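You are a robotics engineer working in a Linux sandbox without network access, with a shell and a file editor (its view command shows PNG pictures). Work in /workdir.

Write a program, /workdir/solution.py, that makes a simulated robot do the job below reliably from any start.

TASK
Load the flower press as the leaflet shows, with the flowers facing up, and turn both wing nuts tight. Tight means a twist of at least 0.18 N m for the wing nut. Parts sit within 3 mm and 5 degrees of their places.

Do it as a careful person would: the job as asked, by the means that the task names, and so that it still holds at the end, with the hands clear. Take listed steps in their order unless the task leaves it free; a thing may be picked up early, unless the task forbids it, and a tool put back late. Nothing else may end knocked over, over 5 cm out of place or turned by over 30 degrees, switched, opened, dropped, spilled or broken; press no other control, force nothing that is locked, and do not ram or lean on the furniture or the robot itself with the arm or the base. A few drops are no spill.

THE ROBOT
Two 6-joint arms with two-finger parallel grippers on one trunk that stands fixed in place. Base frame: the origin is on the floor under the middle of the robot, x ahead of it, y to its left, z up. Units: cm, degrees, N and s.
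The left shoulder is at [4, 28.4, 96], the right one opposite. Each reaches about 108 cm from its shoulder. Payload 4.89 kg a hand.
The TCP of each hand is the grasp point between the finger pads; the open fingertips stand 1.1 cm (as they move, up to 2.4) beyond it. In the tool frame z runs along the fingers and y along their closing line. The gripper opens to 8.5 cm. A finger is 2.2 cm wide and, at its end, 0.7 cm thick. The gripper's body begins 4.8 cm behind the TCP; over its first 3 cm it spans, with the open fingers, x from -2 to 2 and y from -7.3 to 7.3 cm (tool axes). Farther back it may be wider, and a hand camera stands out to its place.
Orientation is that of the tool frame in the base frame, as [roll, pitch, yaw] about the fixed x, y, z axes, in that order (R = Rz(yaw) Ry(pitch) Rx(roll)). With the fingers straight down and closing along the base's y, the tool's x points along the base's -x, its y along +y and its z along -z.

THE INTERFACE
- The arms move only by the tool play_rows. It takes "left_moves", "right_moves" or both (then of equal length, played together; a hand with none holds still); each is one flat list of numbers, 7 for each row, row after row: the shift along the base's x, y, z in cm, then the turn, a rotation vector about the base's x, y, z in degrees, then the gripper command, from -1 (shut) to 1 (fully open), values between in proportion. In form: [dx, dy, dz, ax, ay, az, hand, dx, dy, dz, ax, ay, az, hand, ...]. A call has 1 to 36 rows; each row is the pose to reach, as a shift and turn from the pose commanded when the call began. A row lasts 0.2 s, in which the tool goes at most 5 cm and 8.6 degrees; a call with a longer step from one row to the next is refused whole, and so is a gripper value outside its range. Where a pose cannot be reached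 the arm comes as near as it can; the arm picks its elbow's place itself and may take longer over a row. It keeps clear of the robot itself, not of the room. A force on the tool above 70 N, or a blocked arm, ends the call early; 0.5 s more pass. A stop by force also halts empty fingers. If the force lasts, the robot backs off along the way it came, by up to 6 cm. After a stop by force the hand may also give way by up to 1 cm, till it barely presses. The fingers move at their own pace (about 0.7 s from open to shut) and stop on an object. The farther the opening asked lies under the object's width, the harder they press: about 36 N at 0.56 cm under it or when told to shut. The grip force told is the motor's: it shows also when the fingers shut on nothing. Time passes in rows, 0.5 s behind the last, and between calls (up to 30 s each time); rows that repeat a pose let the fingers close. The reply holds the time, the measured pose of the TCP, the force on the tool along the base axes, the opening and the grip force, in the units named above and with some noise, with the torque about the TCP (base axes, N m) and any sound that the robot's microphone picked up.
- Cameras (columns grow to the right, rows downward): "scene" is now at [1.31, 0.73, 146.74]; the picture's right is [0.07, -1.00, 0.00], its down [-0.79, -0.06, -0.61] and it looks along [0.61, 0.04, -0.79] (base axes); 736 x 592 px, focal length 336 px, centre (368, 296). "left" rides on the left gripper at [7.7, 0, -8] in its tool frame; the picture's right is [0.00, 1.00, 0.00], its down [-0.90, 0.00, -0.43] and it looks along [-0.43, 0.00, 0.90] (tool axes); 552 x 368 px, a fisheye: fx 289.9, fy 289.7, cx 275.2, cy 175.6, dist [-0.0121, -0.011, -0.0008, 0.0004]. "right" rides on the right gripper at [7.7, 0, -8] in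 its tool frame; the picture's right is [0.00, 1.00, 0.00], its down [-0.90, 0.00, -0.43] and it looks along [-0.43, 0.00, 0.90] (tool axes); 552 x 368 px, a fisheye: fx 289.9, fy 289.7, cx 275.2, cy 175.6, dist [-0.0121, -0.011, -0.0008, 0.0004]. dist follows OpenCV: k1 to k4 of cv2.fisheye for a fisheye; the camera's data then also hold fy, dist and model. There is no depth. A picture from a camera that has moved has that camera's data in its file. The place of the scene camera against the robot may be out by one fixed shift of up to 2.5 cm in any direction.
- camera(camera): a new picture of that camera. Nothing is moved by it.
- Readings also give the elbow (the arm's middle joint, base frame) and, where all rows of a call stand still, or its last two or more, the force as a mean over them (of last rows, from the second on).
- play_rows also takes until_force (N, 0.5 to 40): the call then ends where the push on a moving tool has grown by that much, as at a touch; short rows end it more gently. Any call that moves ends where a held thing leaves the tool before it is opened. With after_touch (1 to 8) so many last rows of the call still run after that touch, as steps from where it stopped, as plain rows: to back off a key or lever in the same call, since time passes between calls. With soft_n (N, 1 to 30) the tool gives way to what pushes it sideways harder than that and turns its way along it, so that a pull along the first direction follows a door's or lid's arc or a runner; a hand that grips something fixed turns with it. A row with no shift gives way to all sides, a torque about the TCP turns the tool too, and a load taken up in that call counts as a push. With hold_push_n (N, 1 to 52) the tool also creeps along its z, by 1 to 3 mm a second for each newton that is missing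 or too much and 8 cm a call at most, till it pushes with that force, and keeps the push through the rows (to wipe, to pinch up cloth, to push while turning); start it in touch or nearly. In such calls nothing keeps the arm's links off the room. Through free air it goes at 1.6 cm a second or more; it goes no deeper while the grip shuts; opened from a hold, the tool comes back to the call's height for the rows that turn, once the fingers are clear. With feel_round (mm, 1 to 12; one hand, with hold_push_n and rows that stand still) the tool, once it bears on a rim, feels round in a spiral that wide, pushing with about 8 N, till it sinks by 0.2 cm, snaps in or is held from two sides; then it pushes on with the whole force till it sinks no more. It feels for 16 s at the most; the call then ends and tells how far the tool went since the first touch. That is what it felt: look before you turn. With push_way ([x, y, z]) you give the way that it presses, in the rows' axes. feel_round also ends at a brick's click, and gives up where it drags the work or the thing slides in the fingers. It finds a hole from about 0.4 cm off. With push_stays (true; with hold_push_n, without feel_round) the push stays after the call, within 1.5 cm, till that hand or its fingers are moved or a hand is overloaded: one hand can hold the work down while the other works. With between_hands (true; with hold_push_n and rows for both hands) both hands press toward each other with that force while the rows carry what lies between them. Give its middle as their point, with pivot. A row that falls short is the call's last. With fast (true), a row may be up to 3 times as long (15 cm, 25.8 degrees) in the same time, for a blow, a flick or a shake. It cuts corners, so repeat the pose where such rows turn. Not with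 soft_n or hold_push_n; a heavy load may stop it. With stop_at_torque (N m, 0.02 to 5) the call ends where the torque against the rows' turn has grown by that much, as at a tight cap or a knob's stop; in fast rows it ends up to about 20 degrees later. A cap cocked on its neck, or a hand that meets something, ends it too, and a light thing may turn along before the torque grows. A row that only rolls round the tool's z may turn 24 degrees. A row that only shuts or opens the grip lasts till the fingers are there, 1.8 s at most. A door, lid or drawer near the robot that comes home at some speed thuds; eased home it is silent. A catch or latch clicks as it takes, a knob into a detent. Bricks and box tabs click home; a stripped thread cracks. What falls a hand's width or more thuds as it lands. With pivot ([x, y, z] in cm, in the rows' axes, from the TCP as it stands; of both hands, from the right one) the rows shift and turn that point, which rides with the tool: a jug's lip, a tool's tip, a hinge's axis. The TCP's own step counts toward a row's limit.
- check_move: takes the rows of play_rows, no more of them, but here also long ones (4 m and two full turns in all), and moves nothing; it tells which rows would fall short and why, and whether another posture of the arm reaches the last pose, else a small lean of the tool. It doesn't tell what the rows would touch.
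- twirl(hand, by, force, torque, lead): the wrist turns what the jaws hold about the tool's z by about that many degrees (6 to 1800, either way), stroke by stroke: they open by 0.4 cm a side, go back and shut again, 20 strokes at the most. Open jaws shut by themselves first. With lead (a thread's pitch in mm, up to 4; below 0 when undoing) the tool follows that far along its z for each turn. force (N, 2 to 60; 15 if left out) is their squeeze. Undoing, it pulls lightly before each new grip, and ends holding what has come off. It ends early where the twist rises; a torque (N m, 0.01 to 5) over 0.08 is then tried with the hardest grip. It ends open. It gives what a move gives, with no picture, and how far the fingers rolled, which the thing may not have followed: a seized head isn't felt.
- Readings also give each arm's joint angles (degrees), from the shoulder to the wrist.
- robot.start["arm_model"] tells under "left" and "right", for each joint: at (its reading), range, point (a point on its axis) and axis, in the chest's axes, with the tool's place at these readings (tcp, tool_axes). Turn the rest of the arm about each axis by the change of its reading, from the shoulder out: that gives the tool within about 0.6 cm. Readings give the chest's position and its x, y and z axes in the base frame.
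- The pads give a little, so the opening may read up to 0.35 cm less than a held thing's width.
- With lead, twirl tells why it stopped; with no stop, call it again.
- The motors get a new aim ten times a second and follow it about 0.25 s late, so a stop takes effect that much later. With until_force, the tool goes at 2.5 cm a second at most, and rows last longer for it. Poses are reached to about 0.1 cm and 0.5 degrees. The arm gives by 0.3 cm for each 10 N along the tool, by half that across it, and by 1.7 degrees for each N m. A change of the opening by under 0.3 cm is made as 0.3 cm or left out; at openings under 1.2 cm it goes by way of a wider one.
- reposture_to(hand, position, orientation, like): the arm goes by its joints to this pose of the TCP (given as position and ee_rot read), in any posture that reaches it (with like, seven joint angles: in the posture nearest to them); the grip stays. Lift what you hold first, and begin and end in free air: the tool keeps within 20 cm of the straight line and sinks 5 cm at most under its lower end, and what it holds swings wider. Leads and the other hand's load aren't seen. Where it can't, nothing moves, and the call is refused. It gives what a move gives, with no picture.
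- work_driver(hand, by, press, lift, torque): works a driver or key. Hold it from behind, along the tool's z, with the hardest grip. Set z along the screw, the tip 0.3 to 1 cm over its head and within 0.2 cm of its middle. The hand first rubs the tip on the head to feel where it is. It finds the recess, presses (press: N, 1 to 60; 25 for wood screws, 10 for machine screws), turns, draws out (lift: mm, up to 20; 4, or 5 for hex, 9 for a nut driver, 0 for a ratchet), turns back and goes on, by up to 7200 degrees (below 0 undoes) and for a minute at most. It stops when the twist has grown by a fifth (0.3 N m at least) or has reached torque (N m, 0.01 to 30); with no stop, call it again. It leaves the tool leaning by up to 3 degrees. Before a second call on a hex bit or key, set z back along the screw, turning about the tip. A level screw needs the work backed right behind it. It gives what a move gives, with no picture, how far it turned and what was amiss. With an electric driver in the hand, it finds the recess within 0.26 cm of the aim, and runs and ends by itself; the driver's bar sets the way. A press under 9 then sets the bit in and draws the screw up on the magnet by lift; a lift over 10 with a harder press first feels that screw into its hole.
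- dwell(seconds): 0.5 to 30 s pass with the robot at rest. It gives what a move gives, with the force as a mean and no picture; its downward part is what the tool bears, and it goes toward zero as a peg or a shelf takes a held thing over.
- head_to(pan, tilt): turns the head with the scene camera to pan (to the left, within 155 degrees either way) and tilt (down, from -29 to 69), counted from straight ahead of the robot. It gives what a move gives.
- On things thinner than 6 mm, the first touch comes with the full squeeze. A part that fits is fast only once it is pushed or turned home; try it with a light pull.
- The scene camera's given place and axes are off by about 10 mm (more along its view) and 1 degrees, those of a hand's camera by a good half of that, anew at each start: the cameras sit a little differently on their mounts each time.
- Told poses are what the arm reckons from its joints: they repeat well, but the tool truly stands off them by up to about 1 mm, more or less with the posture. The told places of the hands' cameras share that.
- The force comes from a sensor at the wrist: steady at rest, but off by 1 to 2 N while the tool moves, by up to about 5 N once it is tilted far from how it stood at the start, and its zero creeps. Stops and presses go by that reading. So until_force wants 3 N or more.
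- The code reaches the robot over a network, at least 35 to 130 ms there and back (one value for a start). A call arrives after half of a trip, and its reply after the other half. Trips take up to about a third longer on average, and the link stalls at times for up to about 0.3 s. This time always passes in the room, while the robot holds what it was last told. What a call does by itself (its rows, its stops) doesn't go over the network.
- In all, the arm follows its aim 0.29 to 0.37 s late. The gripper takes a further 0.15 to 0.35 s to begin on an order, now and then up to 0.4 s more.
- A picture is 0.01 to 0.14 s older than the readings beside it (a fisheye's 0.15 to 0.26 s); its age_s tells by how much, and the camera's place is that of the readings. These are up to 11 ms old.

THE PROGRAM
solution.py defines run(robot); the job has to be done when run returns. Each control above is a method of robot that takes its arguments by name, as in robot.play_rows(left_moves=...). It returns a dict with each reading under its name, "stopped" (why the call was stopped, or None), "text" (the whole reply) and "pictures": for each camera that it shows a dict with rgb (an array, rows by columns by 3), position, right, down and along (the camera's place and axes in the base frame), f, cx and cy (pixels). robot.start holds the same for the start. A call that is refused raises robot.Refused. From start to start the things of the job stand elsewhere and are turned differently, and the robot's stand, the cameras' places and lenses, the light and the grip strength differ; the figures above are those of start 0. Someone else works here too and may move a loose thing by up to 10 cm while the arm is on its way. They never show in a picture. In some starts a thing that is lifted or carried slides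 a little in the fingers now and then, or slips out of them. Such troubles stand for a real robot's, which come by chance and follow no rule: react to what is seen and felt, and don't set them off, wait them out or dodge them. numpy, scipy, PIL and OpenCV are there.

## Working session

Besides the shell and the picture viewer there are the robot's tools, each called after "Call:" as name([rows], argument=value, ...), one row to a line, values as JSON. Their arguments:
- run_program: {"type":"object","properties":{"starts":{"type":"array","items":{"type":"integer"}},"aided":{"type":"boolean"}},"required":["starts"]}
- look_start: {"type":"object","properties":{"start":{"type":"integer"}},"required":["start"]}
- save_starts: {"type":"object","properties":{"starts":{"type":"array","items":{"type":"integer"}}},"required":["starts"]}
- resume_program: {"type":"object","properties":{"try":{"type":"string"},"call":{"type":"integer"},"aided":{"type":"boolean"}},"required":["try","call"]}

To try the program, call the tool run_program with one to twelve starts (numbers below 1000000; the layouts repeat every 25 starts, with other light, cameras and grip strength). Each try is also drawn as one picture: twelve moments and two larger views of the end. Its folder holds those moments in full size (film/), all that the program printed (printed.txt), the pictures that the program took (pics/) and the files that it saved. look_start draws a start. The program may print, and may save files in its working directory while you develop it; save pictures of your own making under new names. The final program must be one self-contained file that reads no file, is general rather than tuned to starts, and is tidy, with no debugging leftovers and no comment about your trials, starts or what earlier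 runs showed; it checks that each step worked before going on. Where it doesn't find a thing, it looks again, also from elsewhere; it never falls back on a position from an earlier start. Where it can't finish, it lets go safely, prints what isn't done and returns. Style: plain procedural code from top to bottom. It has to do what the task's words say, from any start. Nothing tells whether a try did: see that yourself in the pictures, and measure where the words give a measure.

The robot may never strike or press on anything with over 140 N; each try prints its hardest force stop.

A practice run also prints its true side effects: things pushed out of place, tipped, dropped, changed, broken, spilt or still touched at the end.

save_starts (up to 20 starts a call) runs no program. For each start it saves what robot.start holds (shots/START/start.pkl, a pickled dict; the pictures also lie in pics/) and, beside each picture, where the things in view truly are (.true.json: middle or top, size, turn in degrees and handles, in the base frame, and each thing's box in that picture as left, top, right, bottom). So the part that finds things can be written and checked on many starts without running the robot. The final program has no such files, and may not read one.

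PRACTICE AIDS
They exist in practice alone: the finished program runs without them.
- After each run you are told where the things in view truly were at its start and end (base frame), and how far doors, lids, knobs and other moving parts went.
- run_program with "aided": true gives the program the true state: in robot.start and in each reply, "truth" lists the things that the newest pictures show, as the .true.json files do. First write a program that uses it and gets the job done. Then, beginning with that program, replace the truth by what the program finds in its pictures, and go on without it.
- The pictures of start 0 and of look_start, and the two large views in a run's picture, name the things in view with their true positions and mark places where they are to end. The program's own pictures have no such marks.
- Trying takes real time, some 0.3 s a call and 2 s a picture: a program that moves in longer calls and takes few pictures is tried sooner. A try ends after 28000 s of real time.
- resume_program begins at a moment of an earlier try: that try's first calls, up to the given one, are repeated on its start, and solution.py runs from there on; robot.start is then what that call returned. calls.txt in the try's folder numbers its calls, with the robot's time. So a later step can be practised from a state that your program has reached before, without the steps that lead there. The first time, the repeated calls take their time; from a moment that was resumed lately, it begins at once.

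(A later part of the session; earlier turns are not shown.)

```bash
cd /workdir && ls && wc -l src/* && cat build.sh && cat src/a_head.py
```

```text
__pycache__
build.sh
cal1.py
cal18.npy
cam0.py
col.py
crop.py
dry.py
exp.py
exp2.py
final.py
geo1.py
geo2.py
kin0.py
leaf.py
lib0.py
lib1.py
lib2.py
m.png
m2.png
m3.png
mleft.png
mont.py
mright.png
pics
runs
shots
show.py
solution.py
src
src_v1
start0
t_a.py
t_dry.py
t_dry2.py
t_find.py
t_plan.py
tab.py
  169 src/a_head.py
  244 src/b_arms.py
  258 src/c_vision.py
  117 src/d_small.py
   76 src/dev.py
  162 src/e_survey.py
  167 src/f_grip.py
  143 src/g_layers.py
  129 src/h_washers.py
  243 src/i_nuts.py
   62 src/z_run.py
 1770 total
#!/bin/bash
# build.sh [final] [extra]
cd /workdir; cat src/[a-z]_*.py > final.py
if [ "$1" = final ]; then cp final.py solution.py; else cat final.py src/dev.py $1 > solution.py; fi
python -m pyflakes final.py 2>/dev/null; python -m py_compile solution.py; wc -l final.py
"""Loads the flower press as its leaflet shows and turns both wing nuts tight.

Lengths are in cm, angles in degrees. A pose is a 4 x 4 matrix in the base frame.
A part's frame stands in the middle of its underside, with x along its length.
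"""
from contextlib import suppress
from itertools import product
from types import SimpleNamespace

import cv2
import numpy as np
from numpy.linalg import inv, norm
from scipy.optimize import minimize
from scipy.spatial.transform import Rotation

HANDS = ("left", "right")
X, Y, Z = np.eye(3)

# The kit. The leaflet's order of layers, from the base up.
ORDER = ("pink", "plain", "blue", "plain", "yellow", "plain", "plate")
BOARD = np.array([76.0, 34.0])
RAIL, RAIL_X = np.array([0.8, 4.4, 1.0]), 5.5
BASE = np.array([19.8, 8.0, 1.8])
BOLT_X, BOLT_TOP, HOLE_RADIUS = 8.0, 6.3, 0.37
BLOTTER = np.array([19.0, 5.4, 0.4])
PLATE = np.array([19.0, 5.4, 1.2])
WASHER = np.array([2.2, 2.2, 0.2])
NUT, PITCH = np.array([3.6, 1.5, 1.9]), 0.1
HUB_RADIUS, HUB_FLATS, HUB_HEIGHT = 0.75, 1.39, 0.9
WING = np.array([(0.7, 0.25), (1.6, 0.75), (1.8, 1.4), (1.45, 1.87), (1.05, 1.8), (0.6, 0.9)])
WING_THICK, WING_WIDTH = 0.28, 1.0
SIDES = (-1, 1)

# The twist to tighten to, in N m: well above the 0.18 asked, and below what would turn the whole press.
TIGHT = 0.40

# How each part differs from the board's wood in log brightness, red/green and green/blue.
TINTS = {"plain": (0.47, -0.15, -0.25), "pink": (0.29, 0.07, -0.33), "blue": (0.30, -0.35, -0.50),
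         "yellow": (0.30, -0.05, 0.40), "plate": (-0.50, 0.17, 0.01)}

# The hand, in the tool frame.
CAMERA = np.array([7.7, 0.0, -8.0])
HAND_BALLS = np.array([(0, 4.6, -6.3, 2.4), (0, -4.6, -6.3, 2.4), (0, 0, -9.5, 4.0), (0, 0, -15, 4.5),
                       (0, 0, -24, 6.5), (7.9, 0, -9.0, 2.6), (5.0, 0, -11.0, 2.0)])
FULL_OPEN = 8.5
GIVE = 0.03  # cm for each newton along the tool

# What the program knows as it goes.
W = SimpleNamespace()


class Trouble(Exception):
    """A step did not work out."""


# ---------------------------------------------------------------- geometry

def shift(vector):
    pose = np.eye(4)
    pose[:3, 3] = vector
    return pose


def twist(vector):
    """The turn given by a rotation vector."""
    pose = np.eye(4)
    pose[:3, :3] = cv2.Rodrigues(np.radians(np.asarray(vector, float)))[0]
    return pose


def nudge(six):
    return shift(six[:3]) @ twist(six[3:6])


def turn_of(pose):
    return Rotation.from_matrix(pose[:3, :3]).as_rotvec(degrees=True)


def place(pose):
    return pose[:3, 3]


def axes(pose):
    return shift(-place(pose)) @ pose


def carried(pose, points):
    return np.asarray(points, float) @ pose[:3, :3].T + place(pose)


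def yaw_of(pose):
    return np.degrees(np.arctan2(pose[1, 0], pose[0, 0]))


def tilt_of(pose):
    """The angle between a pose's z axis and the vertical."""
    return np.degrees(np.arccos(min(1.0, abs(pose[2, 2]))))


def level(position, yaw=0.0):
    return shift(position) @ twist(Z * yaw)


def down(yaw, tilt=0.0, lean=0.0):
    """Fingers down, camera looking toward yaw; tilt points them forward, lean to the side."""
    return twist(Z * yaw) @ twist(-Y * tilt) @ twist(X * lean) @ twist(Y * 180)


def sind(angle):
    return np.sin(np.radians(angle))


def cosd(angle):
    return np.cos(np.radians(angle))


def ring(count):
    angles = np.arange(count) * 360 / count
    return np.stack([cosd(angles), sind(angles), 0 * angles], -1)


def about(point, angle):
    """The turn about the vertical through a point."""
    return level(point, angle) @ shift(-np.asarray(point))


def cheapest(options):
    return min(options, key=lambda option: option[0])


def size_of(kind):
    return {"plate": PLATE, "washer": WASHER, "nut": NUT}.get(kind, BLOTTER)


def nut_pieces():
    """The corners of the nut's eight-sided hub and of its two wings."""
    hub = np.vstack([HUB_RADIUS * ring(8), HUB_RADIUS * ring(8) + Z * HUB_HEIGHT])
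    return [hub] + [np.array([(side * x, y * WING_THICK / 2, z) for x, z in WING for y in SIDES]) for side in SIDES]


def shape_of(kind):
    """Points that span a part."""
    if kind == "nut":
        return np.vstack(nut_pieces())
    return np.array(list(product(np.linspace(-0.5, 0.5, 9), (-0.5, 0, 0.5), (0, 1)))) * size_of(kind)


def box(pose, size):
    """A box standing on a pose, as its middle pose and half sizes."""
    return pose @ shift(Z * size[2] / 2), np.asarray(size, float) / 2


def gaps(points, boxes):
    """Each point's distance to the nearest box."""
    local = [np.abs((points - place(pose)) @ pose[:3, :3]) - half for pose, half in boxes]
    return norm(np.maximum(local, 0), axis=-1).min(0)


def screened(eye, sights, boxes):
    """Whether each sight line, from the eye to eye + sight, runs through a box."""
    hit = np.zeros(sights.shape[:-1], bool)
    for pose, half in boxes:
        start, step = (eye - place(pose)) @ pose[:3, :3], sights @ pose[:3, :3] + 1e-9
        one, other = (-half - start) / step, (half - start) / step
        enter, leave = np.minimum(one, other).max(-1), np.maximum(one, other).min(-1)
        hit |= (enter < leave) & (enter < 1) & (leave > 0)
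    return hit
```

```bash
cd /workdir && cat src/b_arms.py
```

```text
# ---------------------------------------------------------------- the arms

def learn_arm(hand):
    model = W.robot.start["arm_model"][hand]
    points, across = np.array(model["point"]), np.array(model["axis"][1])
    to_tool, tool_z = np.array(model["tcp"]) - points[5], np.array(model["tool_axes"])[:, 2]
    return SimpleNamespace(
        side=1 if hand == "left" else -1,
        root=np.array(W.robot.start["chest position"]) + points[0],
        upper=norm(np.cross(points[3] - points[1], across)),
        fore=norm(np.cross(points[4] - points[3], across)),
        aside=abs((points[5] - points[0]) @ across),
        link=norm(np.cross(to_tool, tool_z)), hand=to_tool @ tool_z,
        limits=np.array(model["range"])[[0, 1, 3, 4, 5, 6]])


def other(hand):
    return HANDS[1 - HANDS.index(hand)]


def posture(hand, pose):
    """The six joint angles for a pose and the place of the forearm's end, or None."""
    arm, along = W.arm[hand], pose[:3, 2]
    wrist = place(pose) - arm.hand * along - arm.root
    radius = norm(wrist[:2])
    if radius < arm.aside + 1:
        return None
    swing = np.arctan2(wrist[1], wrist[0]) + arm.side * np.arcsin(arm.aside / radius)
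    out = np.array([np.cos(swing), np.sin(swing), 0])
    across = np.array([-out[1], out[0], 0])
    link = ((along @ out) * Z - along[2] * out) / (np.hypot(along @ out, along[2]) + 1e-9)
    end = wrist - arm.link * link
    far, high = end @ out, end[2]
    bend = (far ** 2 + high ** 2 - arm.upper ** 2 - arm.fore ** 2) / (2 * arm.upper * arm.fore)
    if abs(bend) > 1:
        return None
    elbow = np.arccos(bend)
    shoulder = np.arctan2(far, high) - np.arctan2(arm.fore * np.sin(elbow), arm.upper + arm.fore * bend)
    angles = [-arm.side * swing, shoulder, elbow, shoulder + elbow + np.arctan2(link[2], link @ out),
              np.arccos(-arm.side * across @ along),
              np.arctan2(-arm.side * link @ pose[:3, 1], -link @ pose[:3, 0])]
    return np.degrees(angles), arm.root + end


def tip(width):
    """How far the fingertips stand beyond the TCP at an opening."""
    return 1.1 + 0.935 * (np.sqrt(5.715 ** 2 - (width / 2 - 0.49) ** 2) - 4.30)


def fingers(width):
    """Points on the fingers and their links at an opening, in the tool frame."""
    profile = ((1.1, 0.0, 0.0), (1.1, 0.7, 0.0), (1.1, 1.1, 1.2), (1.1, 1.4, 2.6), (1.9, 3.0, 4.6))
    return np.array([(along * half, side * (width / 2 + out), tip(width) - back)
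                     for (half, out, back), along, side in product(profile, (-1, 0, 1), SIDES)])


def load(hand):
    """Points on what a hand holds, in the tool frame."""
    if W.held is None or hand != W.worker:
        return np.zeros((0, 3))
    return carried(W.held.grip, shape_of(W.held.kind))


def strain(hand, pose, margin=1.0):
    """Zero for an easy pose, more near the arm's limits, infinite where it can't or mustn't go."""
    found = posture(hand, pose)
    if found is None:
        return np.inf
    angles, forearm_end = found
    limits = W.arm[hand].limits
    spare = np.minimum(angles - limits[:, 0], limits[:, 1] - angles)
    balls = np.vstack([carried(pose, HAND_BALLS[:, :3]), forearm_end])
    room = (gaps(balls, W.obstacles) - np.append(HAND_BALLS[:, 3], 7.0)).min()
    apart = norm((balls - W.arm[other(hand)].root)[:, :2], axis=1).min()
    elbow_in = sind(angles[0]) * sind(min(angles[1], 0))
    if min(spare.min() - 2, (spare[2] - 5) / 2, (angles[1] + 36) / 4, (0.35 - elbow_in) / 0.04,
           (room - 0.2) / 0.3, (apart - 35) / 3) < margin:
        return np.inf
    return (max(0, 28 - spare[2]) / 10 + max(0, 12 - spare[5]) / 10 + max(0, abs(angles[0]) - 55) / 15
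            + max(0, 2.5 - room) + max(0, 50 - apart) / 6)


def strain_at(hand, pose, rise=7.0):
    """The strain of working at a pose and of coming down to it."""
    return strain(hand, pose) + strain(hand, shift(Z * rise) @ pose)


def swing_and_yaw(pose):
    axis = np.cross(-Z, pose[:3, 2])
    swing = axis / (norm(axis) + 1e-12) * np.degrees(np.arctan2(norm(axis), -pose[2, 2]))
    return swing, yaw_of(twist(-swing) @ pose @ twist(Y * 180))


def line(start, goal, step=4.0, long_way=False):
    """The rows of a straight move, turning the short or the long way round."""
    (swing0, yaw0), (swing1, yaw1) = swing_and_yaw(start), swing_and_yaw(goal)
    spin = (yaw1 - yaw0 + 180) % 360 - 180
    spin -= np.copysign(360, spin) * long_way
    path = place(goal) - place(start)
    count = int(max(norm(path) / step, (abs(spin) + norm(swing1 - swing0)) / 8)) + 1
    return [shift(place(start) + f * path) @ twist(swing0 + f * (swing1 - swing0)) @ down(yaw0 + f * spin)
            for f in np.arange(1, count + 1) / count]


def passable(hand, rows, parts):
    """Whether the arm can follow the rows and keep the given points of the hand clear."""
    points = np.array([carried(row, parts) for row in rows])
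    points = np.vstack([points, (points[1:] + points[:-1]) / 2]).reshape(-1, 3)
    if gaps(points, W.obstacles).min() < 1.0 or any(np.isinf(strain(hand, row, 0.0)) for row in rows):
        return False
    wrists = [posture(hand, row)[0][5] for row in rows]
    return np.abs(np.diff(wrists)).max(initial=0) < 90


def route(hand, goal, width):
    """Rows that go up, across and down to a pose, as low as is safe."""
    start = W.aim[hand]
    parts = np.vstack([fingers(width), fingers(W.width[hand]), load(hand)])
    for height in W.top + np.array([0, 9, 12, 16, 22, 30, 38]):
        one, two = (shift(Z * max(0, height - end[2, 3])) @ end for end in (start, goal))
        for long_way in (False, True):
            across = line(one, two, long_way=long_way)
            if passable(hand, [one] + across, parts):
                return line(start, one) + across + line(two, goal)
    raise Trouble(f"the {hand} arm has no way there")


def measured(hand):
    pose = shift(W.reply[hand + "_position"])
    pose[:3, :3] = Rotation.from_euler("xyz", W.reply[hand + "_ee_rot"], degrees=True).as_matrix()
    return pose


def opening(hand):
    return W.reply[hand + "_gripper_width"]


def play(hand, rows, width=None, rest=2, **options):
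    """Leads the hand through the rows. True where a touch or twist that was asked for ended it."""
    if width is not None:
        W.width[hand] = width
    grip = np.clip(2 * W.width[hand] / FULL_OPEN - 1, -1, 1)
    rows = rows + rows[-1:] * rest
    while rows:
        start, numbers, count = W.aim[hand], [], 0
        for row in rows[:36]:
            spin = turn_of(row @ inv(start))
            if norm(spin) > 160:
                break
            numbers += [*(place(row) - place(start)), *spin, grip]
            count += 1
        try:
            W.reply = W.robot.play_rows(**{hand + "_moves": [float(n) for n in numbers]}, **options)
        except W.robot.Refused as refusal:
            raise Trouble(f"a move was refused: {refusal}") from None
        W.aim[hand], rows = rows[count - 1], rows[count:]
        if "hold_push_n" in options:
            creep = Z * (measured(hand)[2, 3] - GIVE * options["hold_push_n"] - W.aim[hand][2, 3])
            W.aim[hand], *rows = [shift(creep) @ row for row in [W.aim[hand]] + rows]
        stopped, short = W.reply["stopped"], "out of reach" in W.reply["text"]
        if stopped or short:
            W.aim[hand] = measured(hand)
            if stopped and "asked" in stopped:
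                return True
            raise Trouble(stopped or f"the {hand} arm fell short")
    return False


def move(hand, goal, width=None, step=4.0, **options):
    return play(hand, line(W.aim[hand], goal, step), width, **options)


def lift(hand, height, **options):
    return move(hand, shift(Z * height) @ W.aim[hand], **options)


def set_opening(hand, width):
    play(hand, [W.aim[hand]], width, rest=3)


def settle(hand, goal):
    """Moves to a pose in free air and takes out what the arm is off by."""
    move(hand, goal)
    for _ in range(3):
        now = measured(hand)
        miss, spin = place(goal) - place(now), turn_of(goal @ inv(now))
        if np.abs(miss).max() < 0.06 and abs(spin[2]) < 0.25 and norm(spin) < 0.8:
            break
        gain = 1.0 if norm(miss) > 0.2 else 0.7
        W.aim[hand] = shift(place(goal) - gain * miss) @ twist(-gain * spin) @ axes(goal)
        move(hand, goal)


def park(hand):
    home = shift(W.arm[hand].root + (38, 22 * W.arm[hand].side, 20)) @ down(40 * W.arm[hand].side)
    if norm(place(W.aim[hand]) - place(home)) > 1:
        play(hand, route(hand, home, W.width[hand]))


def travel(hand, goal, width=None):
    """Takes the hand to a pose in free air, with the other arm out of the way."""
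    park(other(hand))
    W.worker = hand
    if norm(place(measured(hand)) - place(W.aim[hand])) > 0.25:
        W.aim[hand] = measured(hand)
    play(hand, route(hand, goal, W.width[hand] if width is None else width), width)


def loose(*kinds):
    return [thing for thing in W.loose if thing.kind in kinds]


def forget(thing):
    W.loose = [one for one in W.loose if one is not thing]
    survey_obstacles()


def stack_height():
    return BASE[2] + sum(size_of(kind)[2] for kind in W.stack)


def bolt(side, height):
    """The point on a bolt's axis at a height above the board."""
    return carried(W.base, (side * BOLT_X, 0, height))


def things_on_board(but=None):
    """Boxes for the press, the racks' rails, the washers' pegs and the loose parts."""
    boxes = [box(W.base, BASE), box(W.base, (*BLOTTER[:2], stack_height()))]
    boxes += [box(shift(bolt(side, 0)), (0.6, 0.6, BOLT_TOP)) for side in SIDES]
    boxes += [box(shift(bolt(side, BOLT_TOP - 1)), (NUT[0], NUT[0], NUT[2] + 1)) for side in W.nuts]
    boxes += [box(rack @ shift((side * RAIL_X, 0, -RAIL[2])), RAIL) for rack in W.racks for side in SIDES]
    boxes += [box(shift(peg), (1.2, 1.2, 1.2)) for peg in W.pegs]
    return boxes + [box(thing.pose, size_of(thing.kind)) for thing in W.loose if thing is not but]


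def survey_obstacles():
    """What the arms keep clear of: the table, the leaflet and basket behind the board, and what is on it."""
    slope = W.board @ shift((0, 19.3, -1)) @ twist(-X * 28.5)
    W.obstacles = [box(W.board @ shift(-Z * 20), (300, 300, 20)), box(slope @ shift(Y * 20), (110, 40, 32)),
                   box(W.board @ shift(Y * 49), (110, 40, 38)), box(W.base, (*BLOTTER[:2], BOLT_TOP))]
    W.obstacles += things_on_board()
```

```bash
cd /workdir && cat src/c_vision.py src/d_small.py
```

```text
# ---------------------------------------------------------------- pictures

def project(view, points):
    local = (np.asarray(points, float) - place(view.pose)) @ view.pose[:3, :3]
    radius = np.hypot(local[..., 0], local[..., 1]) + 1e-12
    angle = np.arctan2(radius, local[..., 2])
    bent = angle * np.polyval(view.lens, angle * angle)
    return view.centre + view.focal * local[..., :2] * (bent / radius)[..., None]


def sight_lines(view, pixels):
    flat = (pixels - view.centre) / view.focal
    angle = bent = norm(flat, axis=-1, keepdims=True) + 1e-12
    for _ in range(6):
        angle = bent / np.polyval(view.lens, angle * angle)
    return np.concatenate([flat * np.sin(angle) / bent, np.cos(angle)], -1) @ view.pose[:3, :3].T


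def pick_pixels(image, pixels):
    spots = pixels.astype(np.float32).reshape(-1, pixels.shape[-2], 2)
    values = cv2.remap(image, spots[..., 0], spots[..., 1], cv2.INTER_LINEAR, borderValue=(np.nan,) * 3)
    return values.reshape(*pixels.shape[:-1], *image.shape[2:])


def sample(view, points):
    return pick_pixels(view.tint, project(view, points))


def top_view(view, centre, radius, pitch):
    """The picture laid out on a level square around a point, and the points of that square."""
    steps = np.arange(-int(radius / pitch), int(radius / pitch) + 1) * pitch
    points = centre + steps[None, :, None] * X + steps[:, None, None] * Y
    return sample(view, points), points


def hand_boxes(tool, width):
    """What hides the view: palm, fingers and their links."""
    boxes = [(tool @ shift(-Z * 9.4), np.array([3.0, 7.0, 3.0]))]
    for side in (-1, 1):
        boxes += [(tool @ shift((0, side * (width / 2 + 0.65), tip(width) - 2.2)), np.array([1.25, 0.75, 2.3])),
                  (tool @ shift((0, side * (width / 2 + 1.6), tip(width) - 5.4)), np.array([1.9, 1.7, 2.3])),
                  (tool @ shift((0, side * (width / 4 + 3.0), tip(width) - 7.0)), np.array([1.9, 2.8, 1.7]))]
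    return boxes


def make_view(picture, hand):
    """A hand's picture as log brightness, red/green and green/blue, blank where the hand hides it."""
    told = shift(picture["position"])
    frame = np.array([picture["right"], picture["down"], picture["along"]]).T
    told[:3, :3] = Rotation.from_matrix(frame).as_matrix()
    red, green, blue = np.log(picture["rgb"].astype(np.float32) + 6).transpose(2, 0, 1)
    view = SimpleNamespace(
        hand=hand, told=told, pose=told @ nudge(W.mount[hand]), tool=measured(hand), covers=[],
        focal=np.array([picture["f"], picture["fy"]]), centre=np.array([picture["cx"], picture["cy"]]),
        lens=[*picture["dist"][::-1], 1.0], tint=np.dstack([(red + green + blue) / 3, red - green, green - blue]))
    pixels = np.dstack(np.meshgrid(np.arange(red.shape[1]), np.arange(red.shape[0])))[::2, ::2]
    hidden = screened(place(view.pose), 30 * sight_lines(view, pixels), hand_boxes(view.tool, opening(hand)))
    view.tint[cv2.resize(hidden.astype(np.uint8), red.shape[::-1]) > 0] = np.nan
    return view


def look(hand):
    return make_view(W.robot.camera(camera=hand)["pictures"][hand], hand)


def vantage(hand, target, height, yaws, ahead=12.0, tilts=(0, -12, 12, -24, 24, 34)):
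    """The easiest pose that has the camera that high over a target, which lies that far ahead of the fingers' line."""
    best = np.inf, None
    for tilt, lean, (rank, yaw) in product(tilts, (0, -12, 12), enumerate(yaws)):
        cost = abs(tilt - tilts[0]) / 8 + abs(lean) / 6 + rank / 20
        if cost >= best[0]:
            continue
        pose = down(yaw, tilt, lean)
        sight = carried(pose, (-sind(ahead), 0, cosd(ahead)))
        pose = shift(target + sight * height / sight[2] - carried(pose, CAMERA)) @ pose
        parts = carried(pose, np.vstack([fingers(0.0), fingers(FULL_OPEN), load(hand)]))
        if gaps(parts, W.obstacles).min() > 1.2:
            best = cheapest([best, (cost + strain(hand, pose), pose)])
    return best


def yaws_from(hand):
    """All headings, the nearest to the hand's present one first."""
    return swing_and_yaw(W.aim[hand])[1] + np.array([0, 30, -30, 60, -60, 90, -90, 120, -120, 150, -150, 180])


def look_at(hand, target, height, yaws=None, width=None, **how):
    """Takes a picture of a target from about that high, or from higher where the hand has no room."""
    for rise in (0, 3, 7):
        cost, pose = vantage(hand, target, height + rise, yaws_from(hand) if yaws is None else yaws, **how)
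        if np.isfinite(cost):
            travel(hand, pose, width)
            return look(hand)
    raise Trouble(f"the {hand} camera can't get there")


def look_round(hand, target, yaw, turns):
    """Close pictures of a small thing from several sides."""
    views = []
    for turn in turns:
        with suppress(Trouble):
            views.append(look_at(hand, target, 14, yaw + turn + np.array([0, 25, -25, 50, -50]), FULL_OPEN, ahead=27))
    if len(views) < 2:
        raise Trouble(f"the {hand} camera can't get round it")
    return views


def nearer_hand(target):
    return min(HANDS, key=lambda hand: vantage(hand, target, 22, yaws_from(hand))[0] + 0.5 * (hand != W.worker))


# ---------------------------------------------------------------- outlines

def box_outline(size, eye):
    """Points on a box's silhouette from an eye in its frame, with their outward and running directions."""
    rows = []
    for axis, sign in product((0, 1), (-1, 1)):
        outward, running = sign * np.eye(3)[axis], np.eye(3)[1 - axis]
        height = 0.0 if eye @ outward > size[axis] / 2 else size[2]
        half = size[1 - axis] / 2 - 0.2
        for along in np.linspace(-half, half, 36):
            rows.append([outward * size[axis] / 2 + running * along + Z * height, outward, running])
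    return np.array(rows)


def circle_outline(centre, radius, count, sign=1):
    return np.stack([centre + radius * ring(count), sign * ring(count), np.cross(Z, ring(count))], 1)


def base_outline(eye):
    return box_outline(BASE, eye)


def card_outline(kind):
    size = size_of(kind)
    holes = [circle_outline(X * x + Z * size[2], HOLE_RADIUS, 18, -1) for x in (-BOLT_X, BOLT_X)]
    return lambda eye: np.vstack([box_outline(size, eye), *holes])


def washer_outline(eye):
    rim = circle_outline(Z * WASHER[2], WASHER[0] / 2, 48)
    rim[:, 0, 2] *= rim[:, 1] @ eye < WASHER[0] / 2
    return rim


def crossings(view, pose, outline, reach):
    """Where the picture's edges cross an outline: points, edge pixels, normals and edge sizes."""
    model = outline(carried(inv(pose), place(view.pose)))
    points = carried(pose, model[:, 0])
    pixels = project(view, points)
    running = project(view, carried(pose, model[:, 0] + 0.01 * model[:, 2])) - pixels
    outward = project(view, carried(pose, model[:, 0] + 0.01 * model[:, 1])) - pixels
    running /= norm(running, axis=1, keepdims=True)
    normals = running[:, ::-1] * (1, -1)
    normals *= np.sign((normals * outward).sum(1, keepdims=True))
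    span = max(2.0, reach * view.focal[0] / norm(place(pose) - place(view.pose)))
    offsets = np.arange(-int(2 * span) - 3, int(2 * span) + 4) / 2
    across = pixels[:, None] + offsets[:, None] * normals[:, None]
    profile = np.mean([pick_pixels(view.tint, across + k * running[:, None]) for k in (-1, 0, 1)], 0)
    steps = norm((profile[:, 4:] - profile[:, :-4]) * (1.0, 1.5, 1.2), axis=-1)
    offsets = offsets[2:-2]
    seen = ~np.isnan(steps).any(1) & ~screened(place(view.pose), points - place(view.pose), view.covers)
    steps = steps[seen]
    peak = (steps * np.exp(-0.5 * (offsets / span) ** 2))[:, 1:-1].argmax(1) + 1
    before, size, after = (steps[np.arange(len(steps)), peak + k] for k in (-1, 0, 1))
    found = offsets[peak] + 0.5 * np.clip((after - before) / (2 * np.maximum(2 * size - before - after, 1e-4)), -2, 2)
    return model[seen, 0], pixels[seen] + found[:, None] * normals[seen], normals[seen], size


def misses(view, pose, edges):
    points, pixels, normals, _ = edges
    return ((project(view, carried(pose, points)) - pixels) * normals).sum(1)


def descend(residuals, free, freedom, sizes, scale):
    """Robust least squares, with each unknown held to about its freedom."""
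    weights = np.clip(sizes / 0.15, 0, 1)
    for _ in range(4):
        miss = residuals(free)
        slopes = np.array([residuals(free + 1e-3 * unit) - miss for unit in np.eye(len(free))]).T / 1e-3
        trust = weights / (1 + (miss / scale) ** 2)
        free = free - np.linalg.solve(slopes.T @ (trust[:, None] * slopes) + np.diag(freedom ** -2.0),
                                      slopes.T @ (trust * miss) + free / freedom ** 2)
    return free


def fit(views, pose, outline, freedom, reaches=(0.6, 0.35, 0.2, 0.12), needed=40):
    """The pose, near the given one, whose outline lies on the pictures' edges, and the share of it that does."""
    def residuals(trial):
        return trial[6] + np.concatenate([misses(view, pose @ nudge(trial), edge) for view, edge in zip(views, edges)])

    free = np.zeros(7)
    for reach in reaches:
        edges = [crossings(view, pose @ nudge(free), outline, reach) for view in views]
        sizes = np.concatenate([edge[3] for edge in edges])
        if len(sizes) < needed:
            return pose, 0.0
        free = descend(residuals, free, np.append(freedom, 0.3), sizes, max(0.5, 4 * reach))
    return pose @ nudge(free), np.mean((np.abs(residuals(free)) < 1.0) & (sizes > 0.05))


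def best_fit(views, guesses, outline, freedom, **how):
    """The best of the fits from several first guesses."""
    best = guesses[0], -1.0
    for guess in guesses:
        best = max(best, fit(views, guess, outline, freedom, **how), key=lambda found: found[1])
        if best[1] > 0.9:
            break
    return best


def find_oblongs(view, centre, radius, size, least=2.6):
    """Poses of level oblongs of a size whose tops lie at the centre's height, best first."""
    pitch = 0.25
    image, points = top_view(view, centre, radius + size[0] / 2 + 1, pitch)
    middle = (len(image) - 1) / 2
    half_length, half_width = (int(round(side / 2 / pitch)) for side in size[:2])
    near = norm(points - centre, axis=-1) < radius
    found = []
    for yaw in range(0, 180, 3):
        spin = cv2.getRotationMatrix2D((middle, middle), yaw, 1)
        turned = cv2.warpAffine(image, spin, image.shape[:2], borderValue=(np.nan,) * 3)
        sides = []
        for axis, half, window in ((0, half_width, (2 * half_length - 3, 1)), (1, half_length, (1, 2 * half_width - 3))):
            step = np.roll(turned, 2, axis) - np.roll(turned, -2, axis)
            known = cv2.blur(np.isfinite(step[..., 0]).astype(np.float32), window)[..., None]
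            step = cv2.blur(np.nan_to_num(step).clip(-0.8, 0.8), window) / np.maximum(known, 0.6)
            sides += [np.roll(step, -half, axis), -np.roll(step, half, axis)]
        heading = sum(sides) * np.float32((0.3, 1.5, 1.5))
        heading /= np.sqrt(np.einsum("ijk,ijk->ij", heading, heading))[..., None] + 1e-6
        votes = [np.tanh(np.einsum("ijk,ijk->ij", side, heading) / 0.2) for side in sides]
        score = (sum(votes) - np.abs(votes[0] - votes[1])) * near
        for row, column in np.argwhere((score > least) & (score == cv2.dilate(score, np.ones((9, 9), np.uint8)))):
            position = carried(level(centre, yaw), points[row, column] - centre) - Z * size[2]
            found.append((score[row, column], level(position, yaw)))
    best = []
    for _, pose in sorted(found, key=lambda option: -option[0]):
        if all(norm(place(pose) - place(kept)) > 3.0 for kept in best):
            best.append(pose)
    return best


def kind_of(view, pose, size):
    """The kind of layer whose colour, against the wood around, an oblong has."""
    eye = carried(inv(pose), place(view.pose))
    outline = box_outline(size, eye)
    inner = (outline[:, 0] - 0.35 * outline[:, 1]) * (1, 1, 0) + Z * size[2]
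    inside, outside = (sample(view, carried(pose, points)) for points in (inner, outline[:, 0] + 0.6 * outline[:, 1]))
    known = np.isfinite(inside + outside).all(1)
    if known.sum() < 40:
        return None
    stress = np.array([0.3, 1.5, 1.0])
    tint = (np.median(inside[known], 0) - np.median(outside[known], 0)) * stress
    likeness = {kind: tint @ (usual * stress) / norm(tint) / norm(usual * stress) for kind, usual in TINTS.items()}
    kind = max(likeness, key=likeness.get)
    return kind if likeness[kind] > 0.85 and norm(tint) > 0.1 else None


# ---------------------------------------------------------------- washers and nuts in pictures

def wood_tint(view):
    """The board's green/blue in a picture."""
    spots = np.array(list(product(np.linspace(-0.45, 0.45, 40), np.linspace(-0.45, 0.45, 20), [0]))) * (*BOARD, 0)
    values = sample(view, carried(W.board, spots))[:, 2]
    return np.nanmedian(values) if np.isfinite(values).any() else np.nan


def goldness(view, tint):
    """1 for the nuts' brass, -1 for anything else, 0 where nothing is seen."""
    return np.nan_to_num(np.clip((tint[..., 2] - wood_tint(view) - 0.3) / 0.15, -1, 1))


def nut_spots(view, centre, radius):
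    """The middles of brass patches that are about as large as a nut."""
    pitch = 0.15
    image, points = top_view(view, centre, radius, pitch)
    gold = cv2.morphologyEx((goldness(view, image) > 0).astype(np.uint8), cv2.MORPH_CLOSE, np.ones((4, 4)))
    count, labels, stats, _ = cv2.connectedComponentsWithStats(gold)
    return [points[labels == label].mean(0) for label in range(1, count)
            if 1.3 < stats[label, 4] * pitch ** 2 < 11 and stats[label, 2:4].max() * pitch < 7.5]


def washer_spots(view, centre, radius):
    """The middles of grey discs as large as a washer."""
    pitch = 0.15
    image, points = top_view(view, centre, radius, pitch)
    image = cv2.blur(np.nan_to_num(image - (0, 0, wood_tint(view))).astype(np.float32), (2, 2))
    inside, outside = (np.array([np.roll(image, np.rint(way[:2] * reach / pitch).astype(int), (0, 1))
                                 for way in ring(12)]) for reach in (0.8, 1.45))
    steps = (inside - outside) * np.float32((0.4, 1.5, 1.5))
    heading = steps.sum(0)
    heading /= norm(heading, axis=-1, keepdims=True) + 1e-6
    score = np.tanh((steps * heading).sum(-1) / 0.15).mean(0) * (inside[..., 2].mean(0) < -0.12)
    spots = []
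    for row, column in np.argwhere((score > 0.7) & (score == cv2.dilate(score, np.ones((15, 15), np.uint8)))):
        pose, share = fit([view], level(points[row, column]), washer_outline, (1, 1, 0.3, 0.1, 0.1, 0.01),
                          (0.3, 0.2, 0.12), needed=30)
        spots += [place(pose)] * bool(share > 0.8)
    return spots


def meeting_point(views, points, near):
    """Where the sight lines from the views to their points meet; near settles what they leave open."""
    matrix, vector = 0.01 * np.eye(3), 0.01 * near
    for view, point in zip(views, points):
        along = (point - place(view.pose)) / norm(point - place(view.pose))
        across = np.eye(3) - np.outer(along, along)
        matrix, vector = matrix + across, vector + across @ point
    return np.linalg.solve(matrix, vector)


def pinpoint(views, spots_in, near):
    """The place of the small thing that is nearest to a point in all views, or None."""
    points = []
    for view in views:
        spots = spots_in(view, near, 6)
        if not spots:
            return None
        points.append(min(spots, key=lambda spot: norm(spot - near)))
    return meeting_point(views, points, near)


def nut_windows(views, centre, zoom=3):
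    """Enlarged cuts of the views round a point, as goldness."""
    windows = []
    for view in views:
        half = 2.9 * view.focal[0] / norm(centre - place(view.pose))
        corner, steps = project(view, centre) - half, np.arange(0, 2 * half, 1 / zoom)
        gold = goldness(view, pick_pixels(view.tint, corner + np.dstack(np.meshgrid(steps, steps))))
        windows.append((view, corner, zoom, gold.astype(np.float32), np.maximum(gold, 0).sum() + 1))
    return windows


def nut_overlap(windows, pose, pieces=nut_pieces()):
    """How well a nut at a pose covers the brass in the windows and nothing else; 1 at best."""
    shares = []
    for view, corner, zoom, gold, area in windows:
        mask = np.zeros(gold.shape, np.uint8)
        for piece in pieces:
            pixels = (project(view, carried(pose, piece)) - corner) * zoom * 16
            cv2.fillConvexPoly(mask, cv2.convexHull(pixels.astype(np.int32)), 1, shift=4)
        shares.append(cv2.mean(gold, mask)[0] * cv2.countNonZero(mask) / area)
    return np.mean(shares)


def refine_nut(windows, pose, freedom):
    """The pose near the given one, within about the freedom, that matches the windows best, and how well."""
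    def moved(free):
        six = np.zeros(6)
        six[used] = free * freedom[used]
        return shift(six[:3]) @ shift(middle) @ twist(six[3:]) @ shift(-middle) @ pose

    freedom, middle = np.array(freedom, float), carried(pose, Z * HUB_RADIUS)
    used = np.flatnonzero(freedom)
    simplex = 0.6 * np.vstack([np.zeros(len(used)), np.eye(len(used))])
    best = minimize(lambda free: 0.003 * free @ free - nut_overlap(windows, moved(free)), simplex[0], method="Nelder-Mead",
                    options={"initial_simplex": simplex, "xatol": 0.03, "fatol": 0.002, "maxfev": 300})
    return moved(best.x), nut_overlap(windows, moved(best.x))


def nut_pose(views, centre):
    """The pose of the nut at a point, standing or lying, and how well it matches the views."""
    windows = nut_windows(views, centre)
    attitudes = [twist(Z * yaw) for yaw in range(0, 180, 15)]
    attitudes += [twist(Z * yaw) @ twist(X * 90) @ twist(Z * roll) for yaw in range(0, 360, 15) for roll in (-19, 0, 19)]
    guesses = sorted((shift(centre) @ attitude @ shift(-Z * 0.8) for attitude in attitudes),
                     key=lambda pose: -nut_overlap(windows, pose))
    guesses = guesses[:3] + [next(pose for pose in guesses if (tilt_of(pose) < 45) == upright) for upright in (True, False)]
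    pose, _ = max((refine_nut(windows, pose, (0.25, 0.25, 0.25, 12, 12, 15)) for pose in guesses), key=lambda found: found[1])
    if pose[2, 2] > cosd(15):
        return refine_nut(windows, level(place(pose), yaw_of(pose)), (0.15, 0.15, 0.15, 0, 0, 8))
    pose = pose @ twist(Z * 180 * (pose[2, 1] < 0))
    return refine_nut(windows, pose, (0.15, 0.15, 0.15, 8, 8, 8))
```

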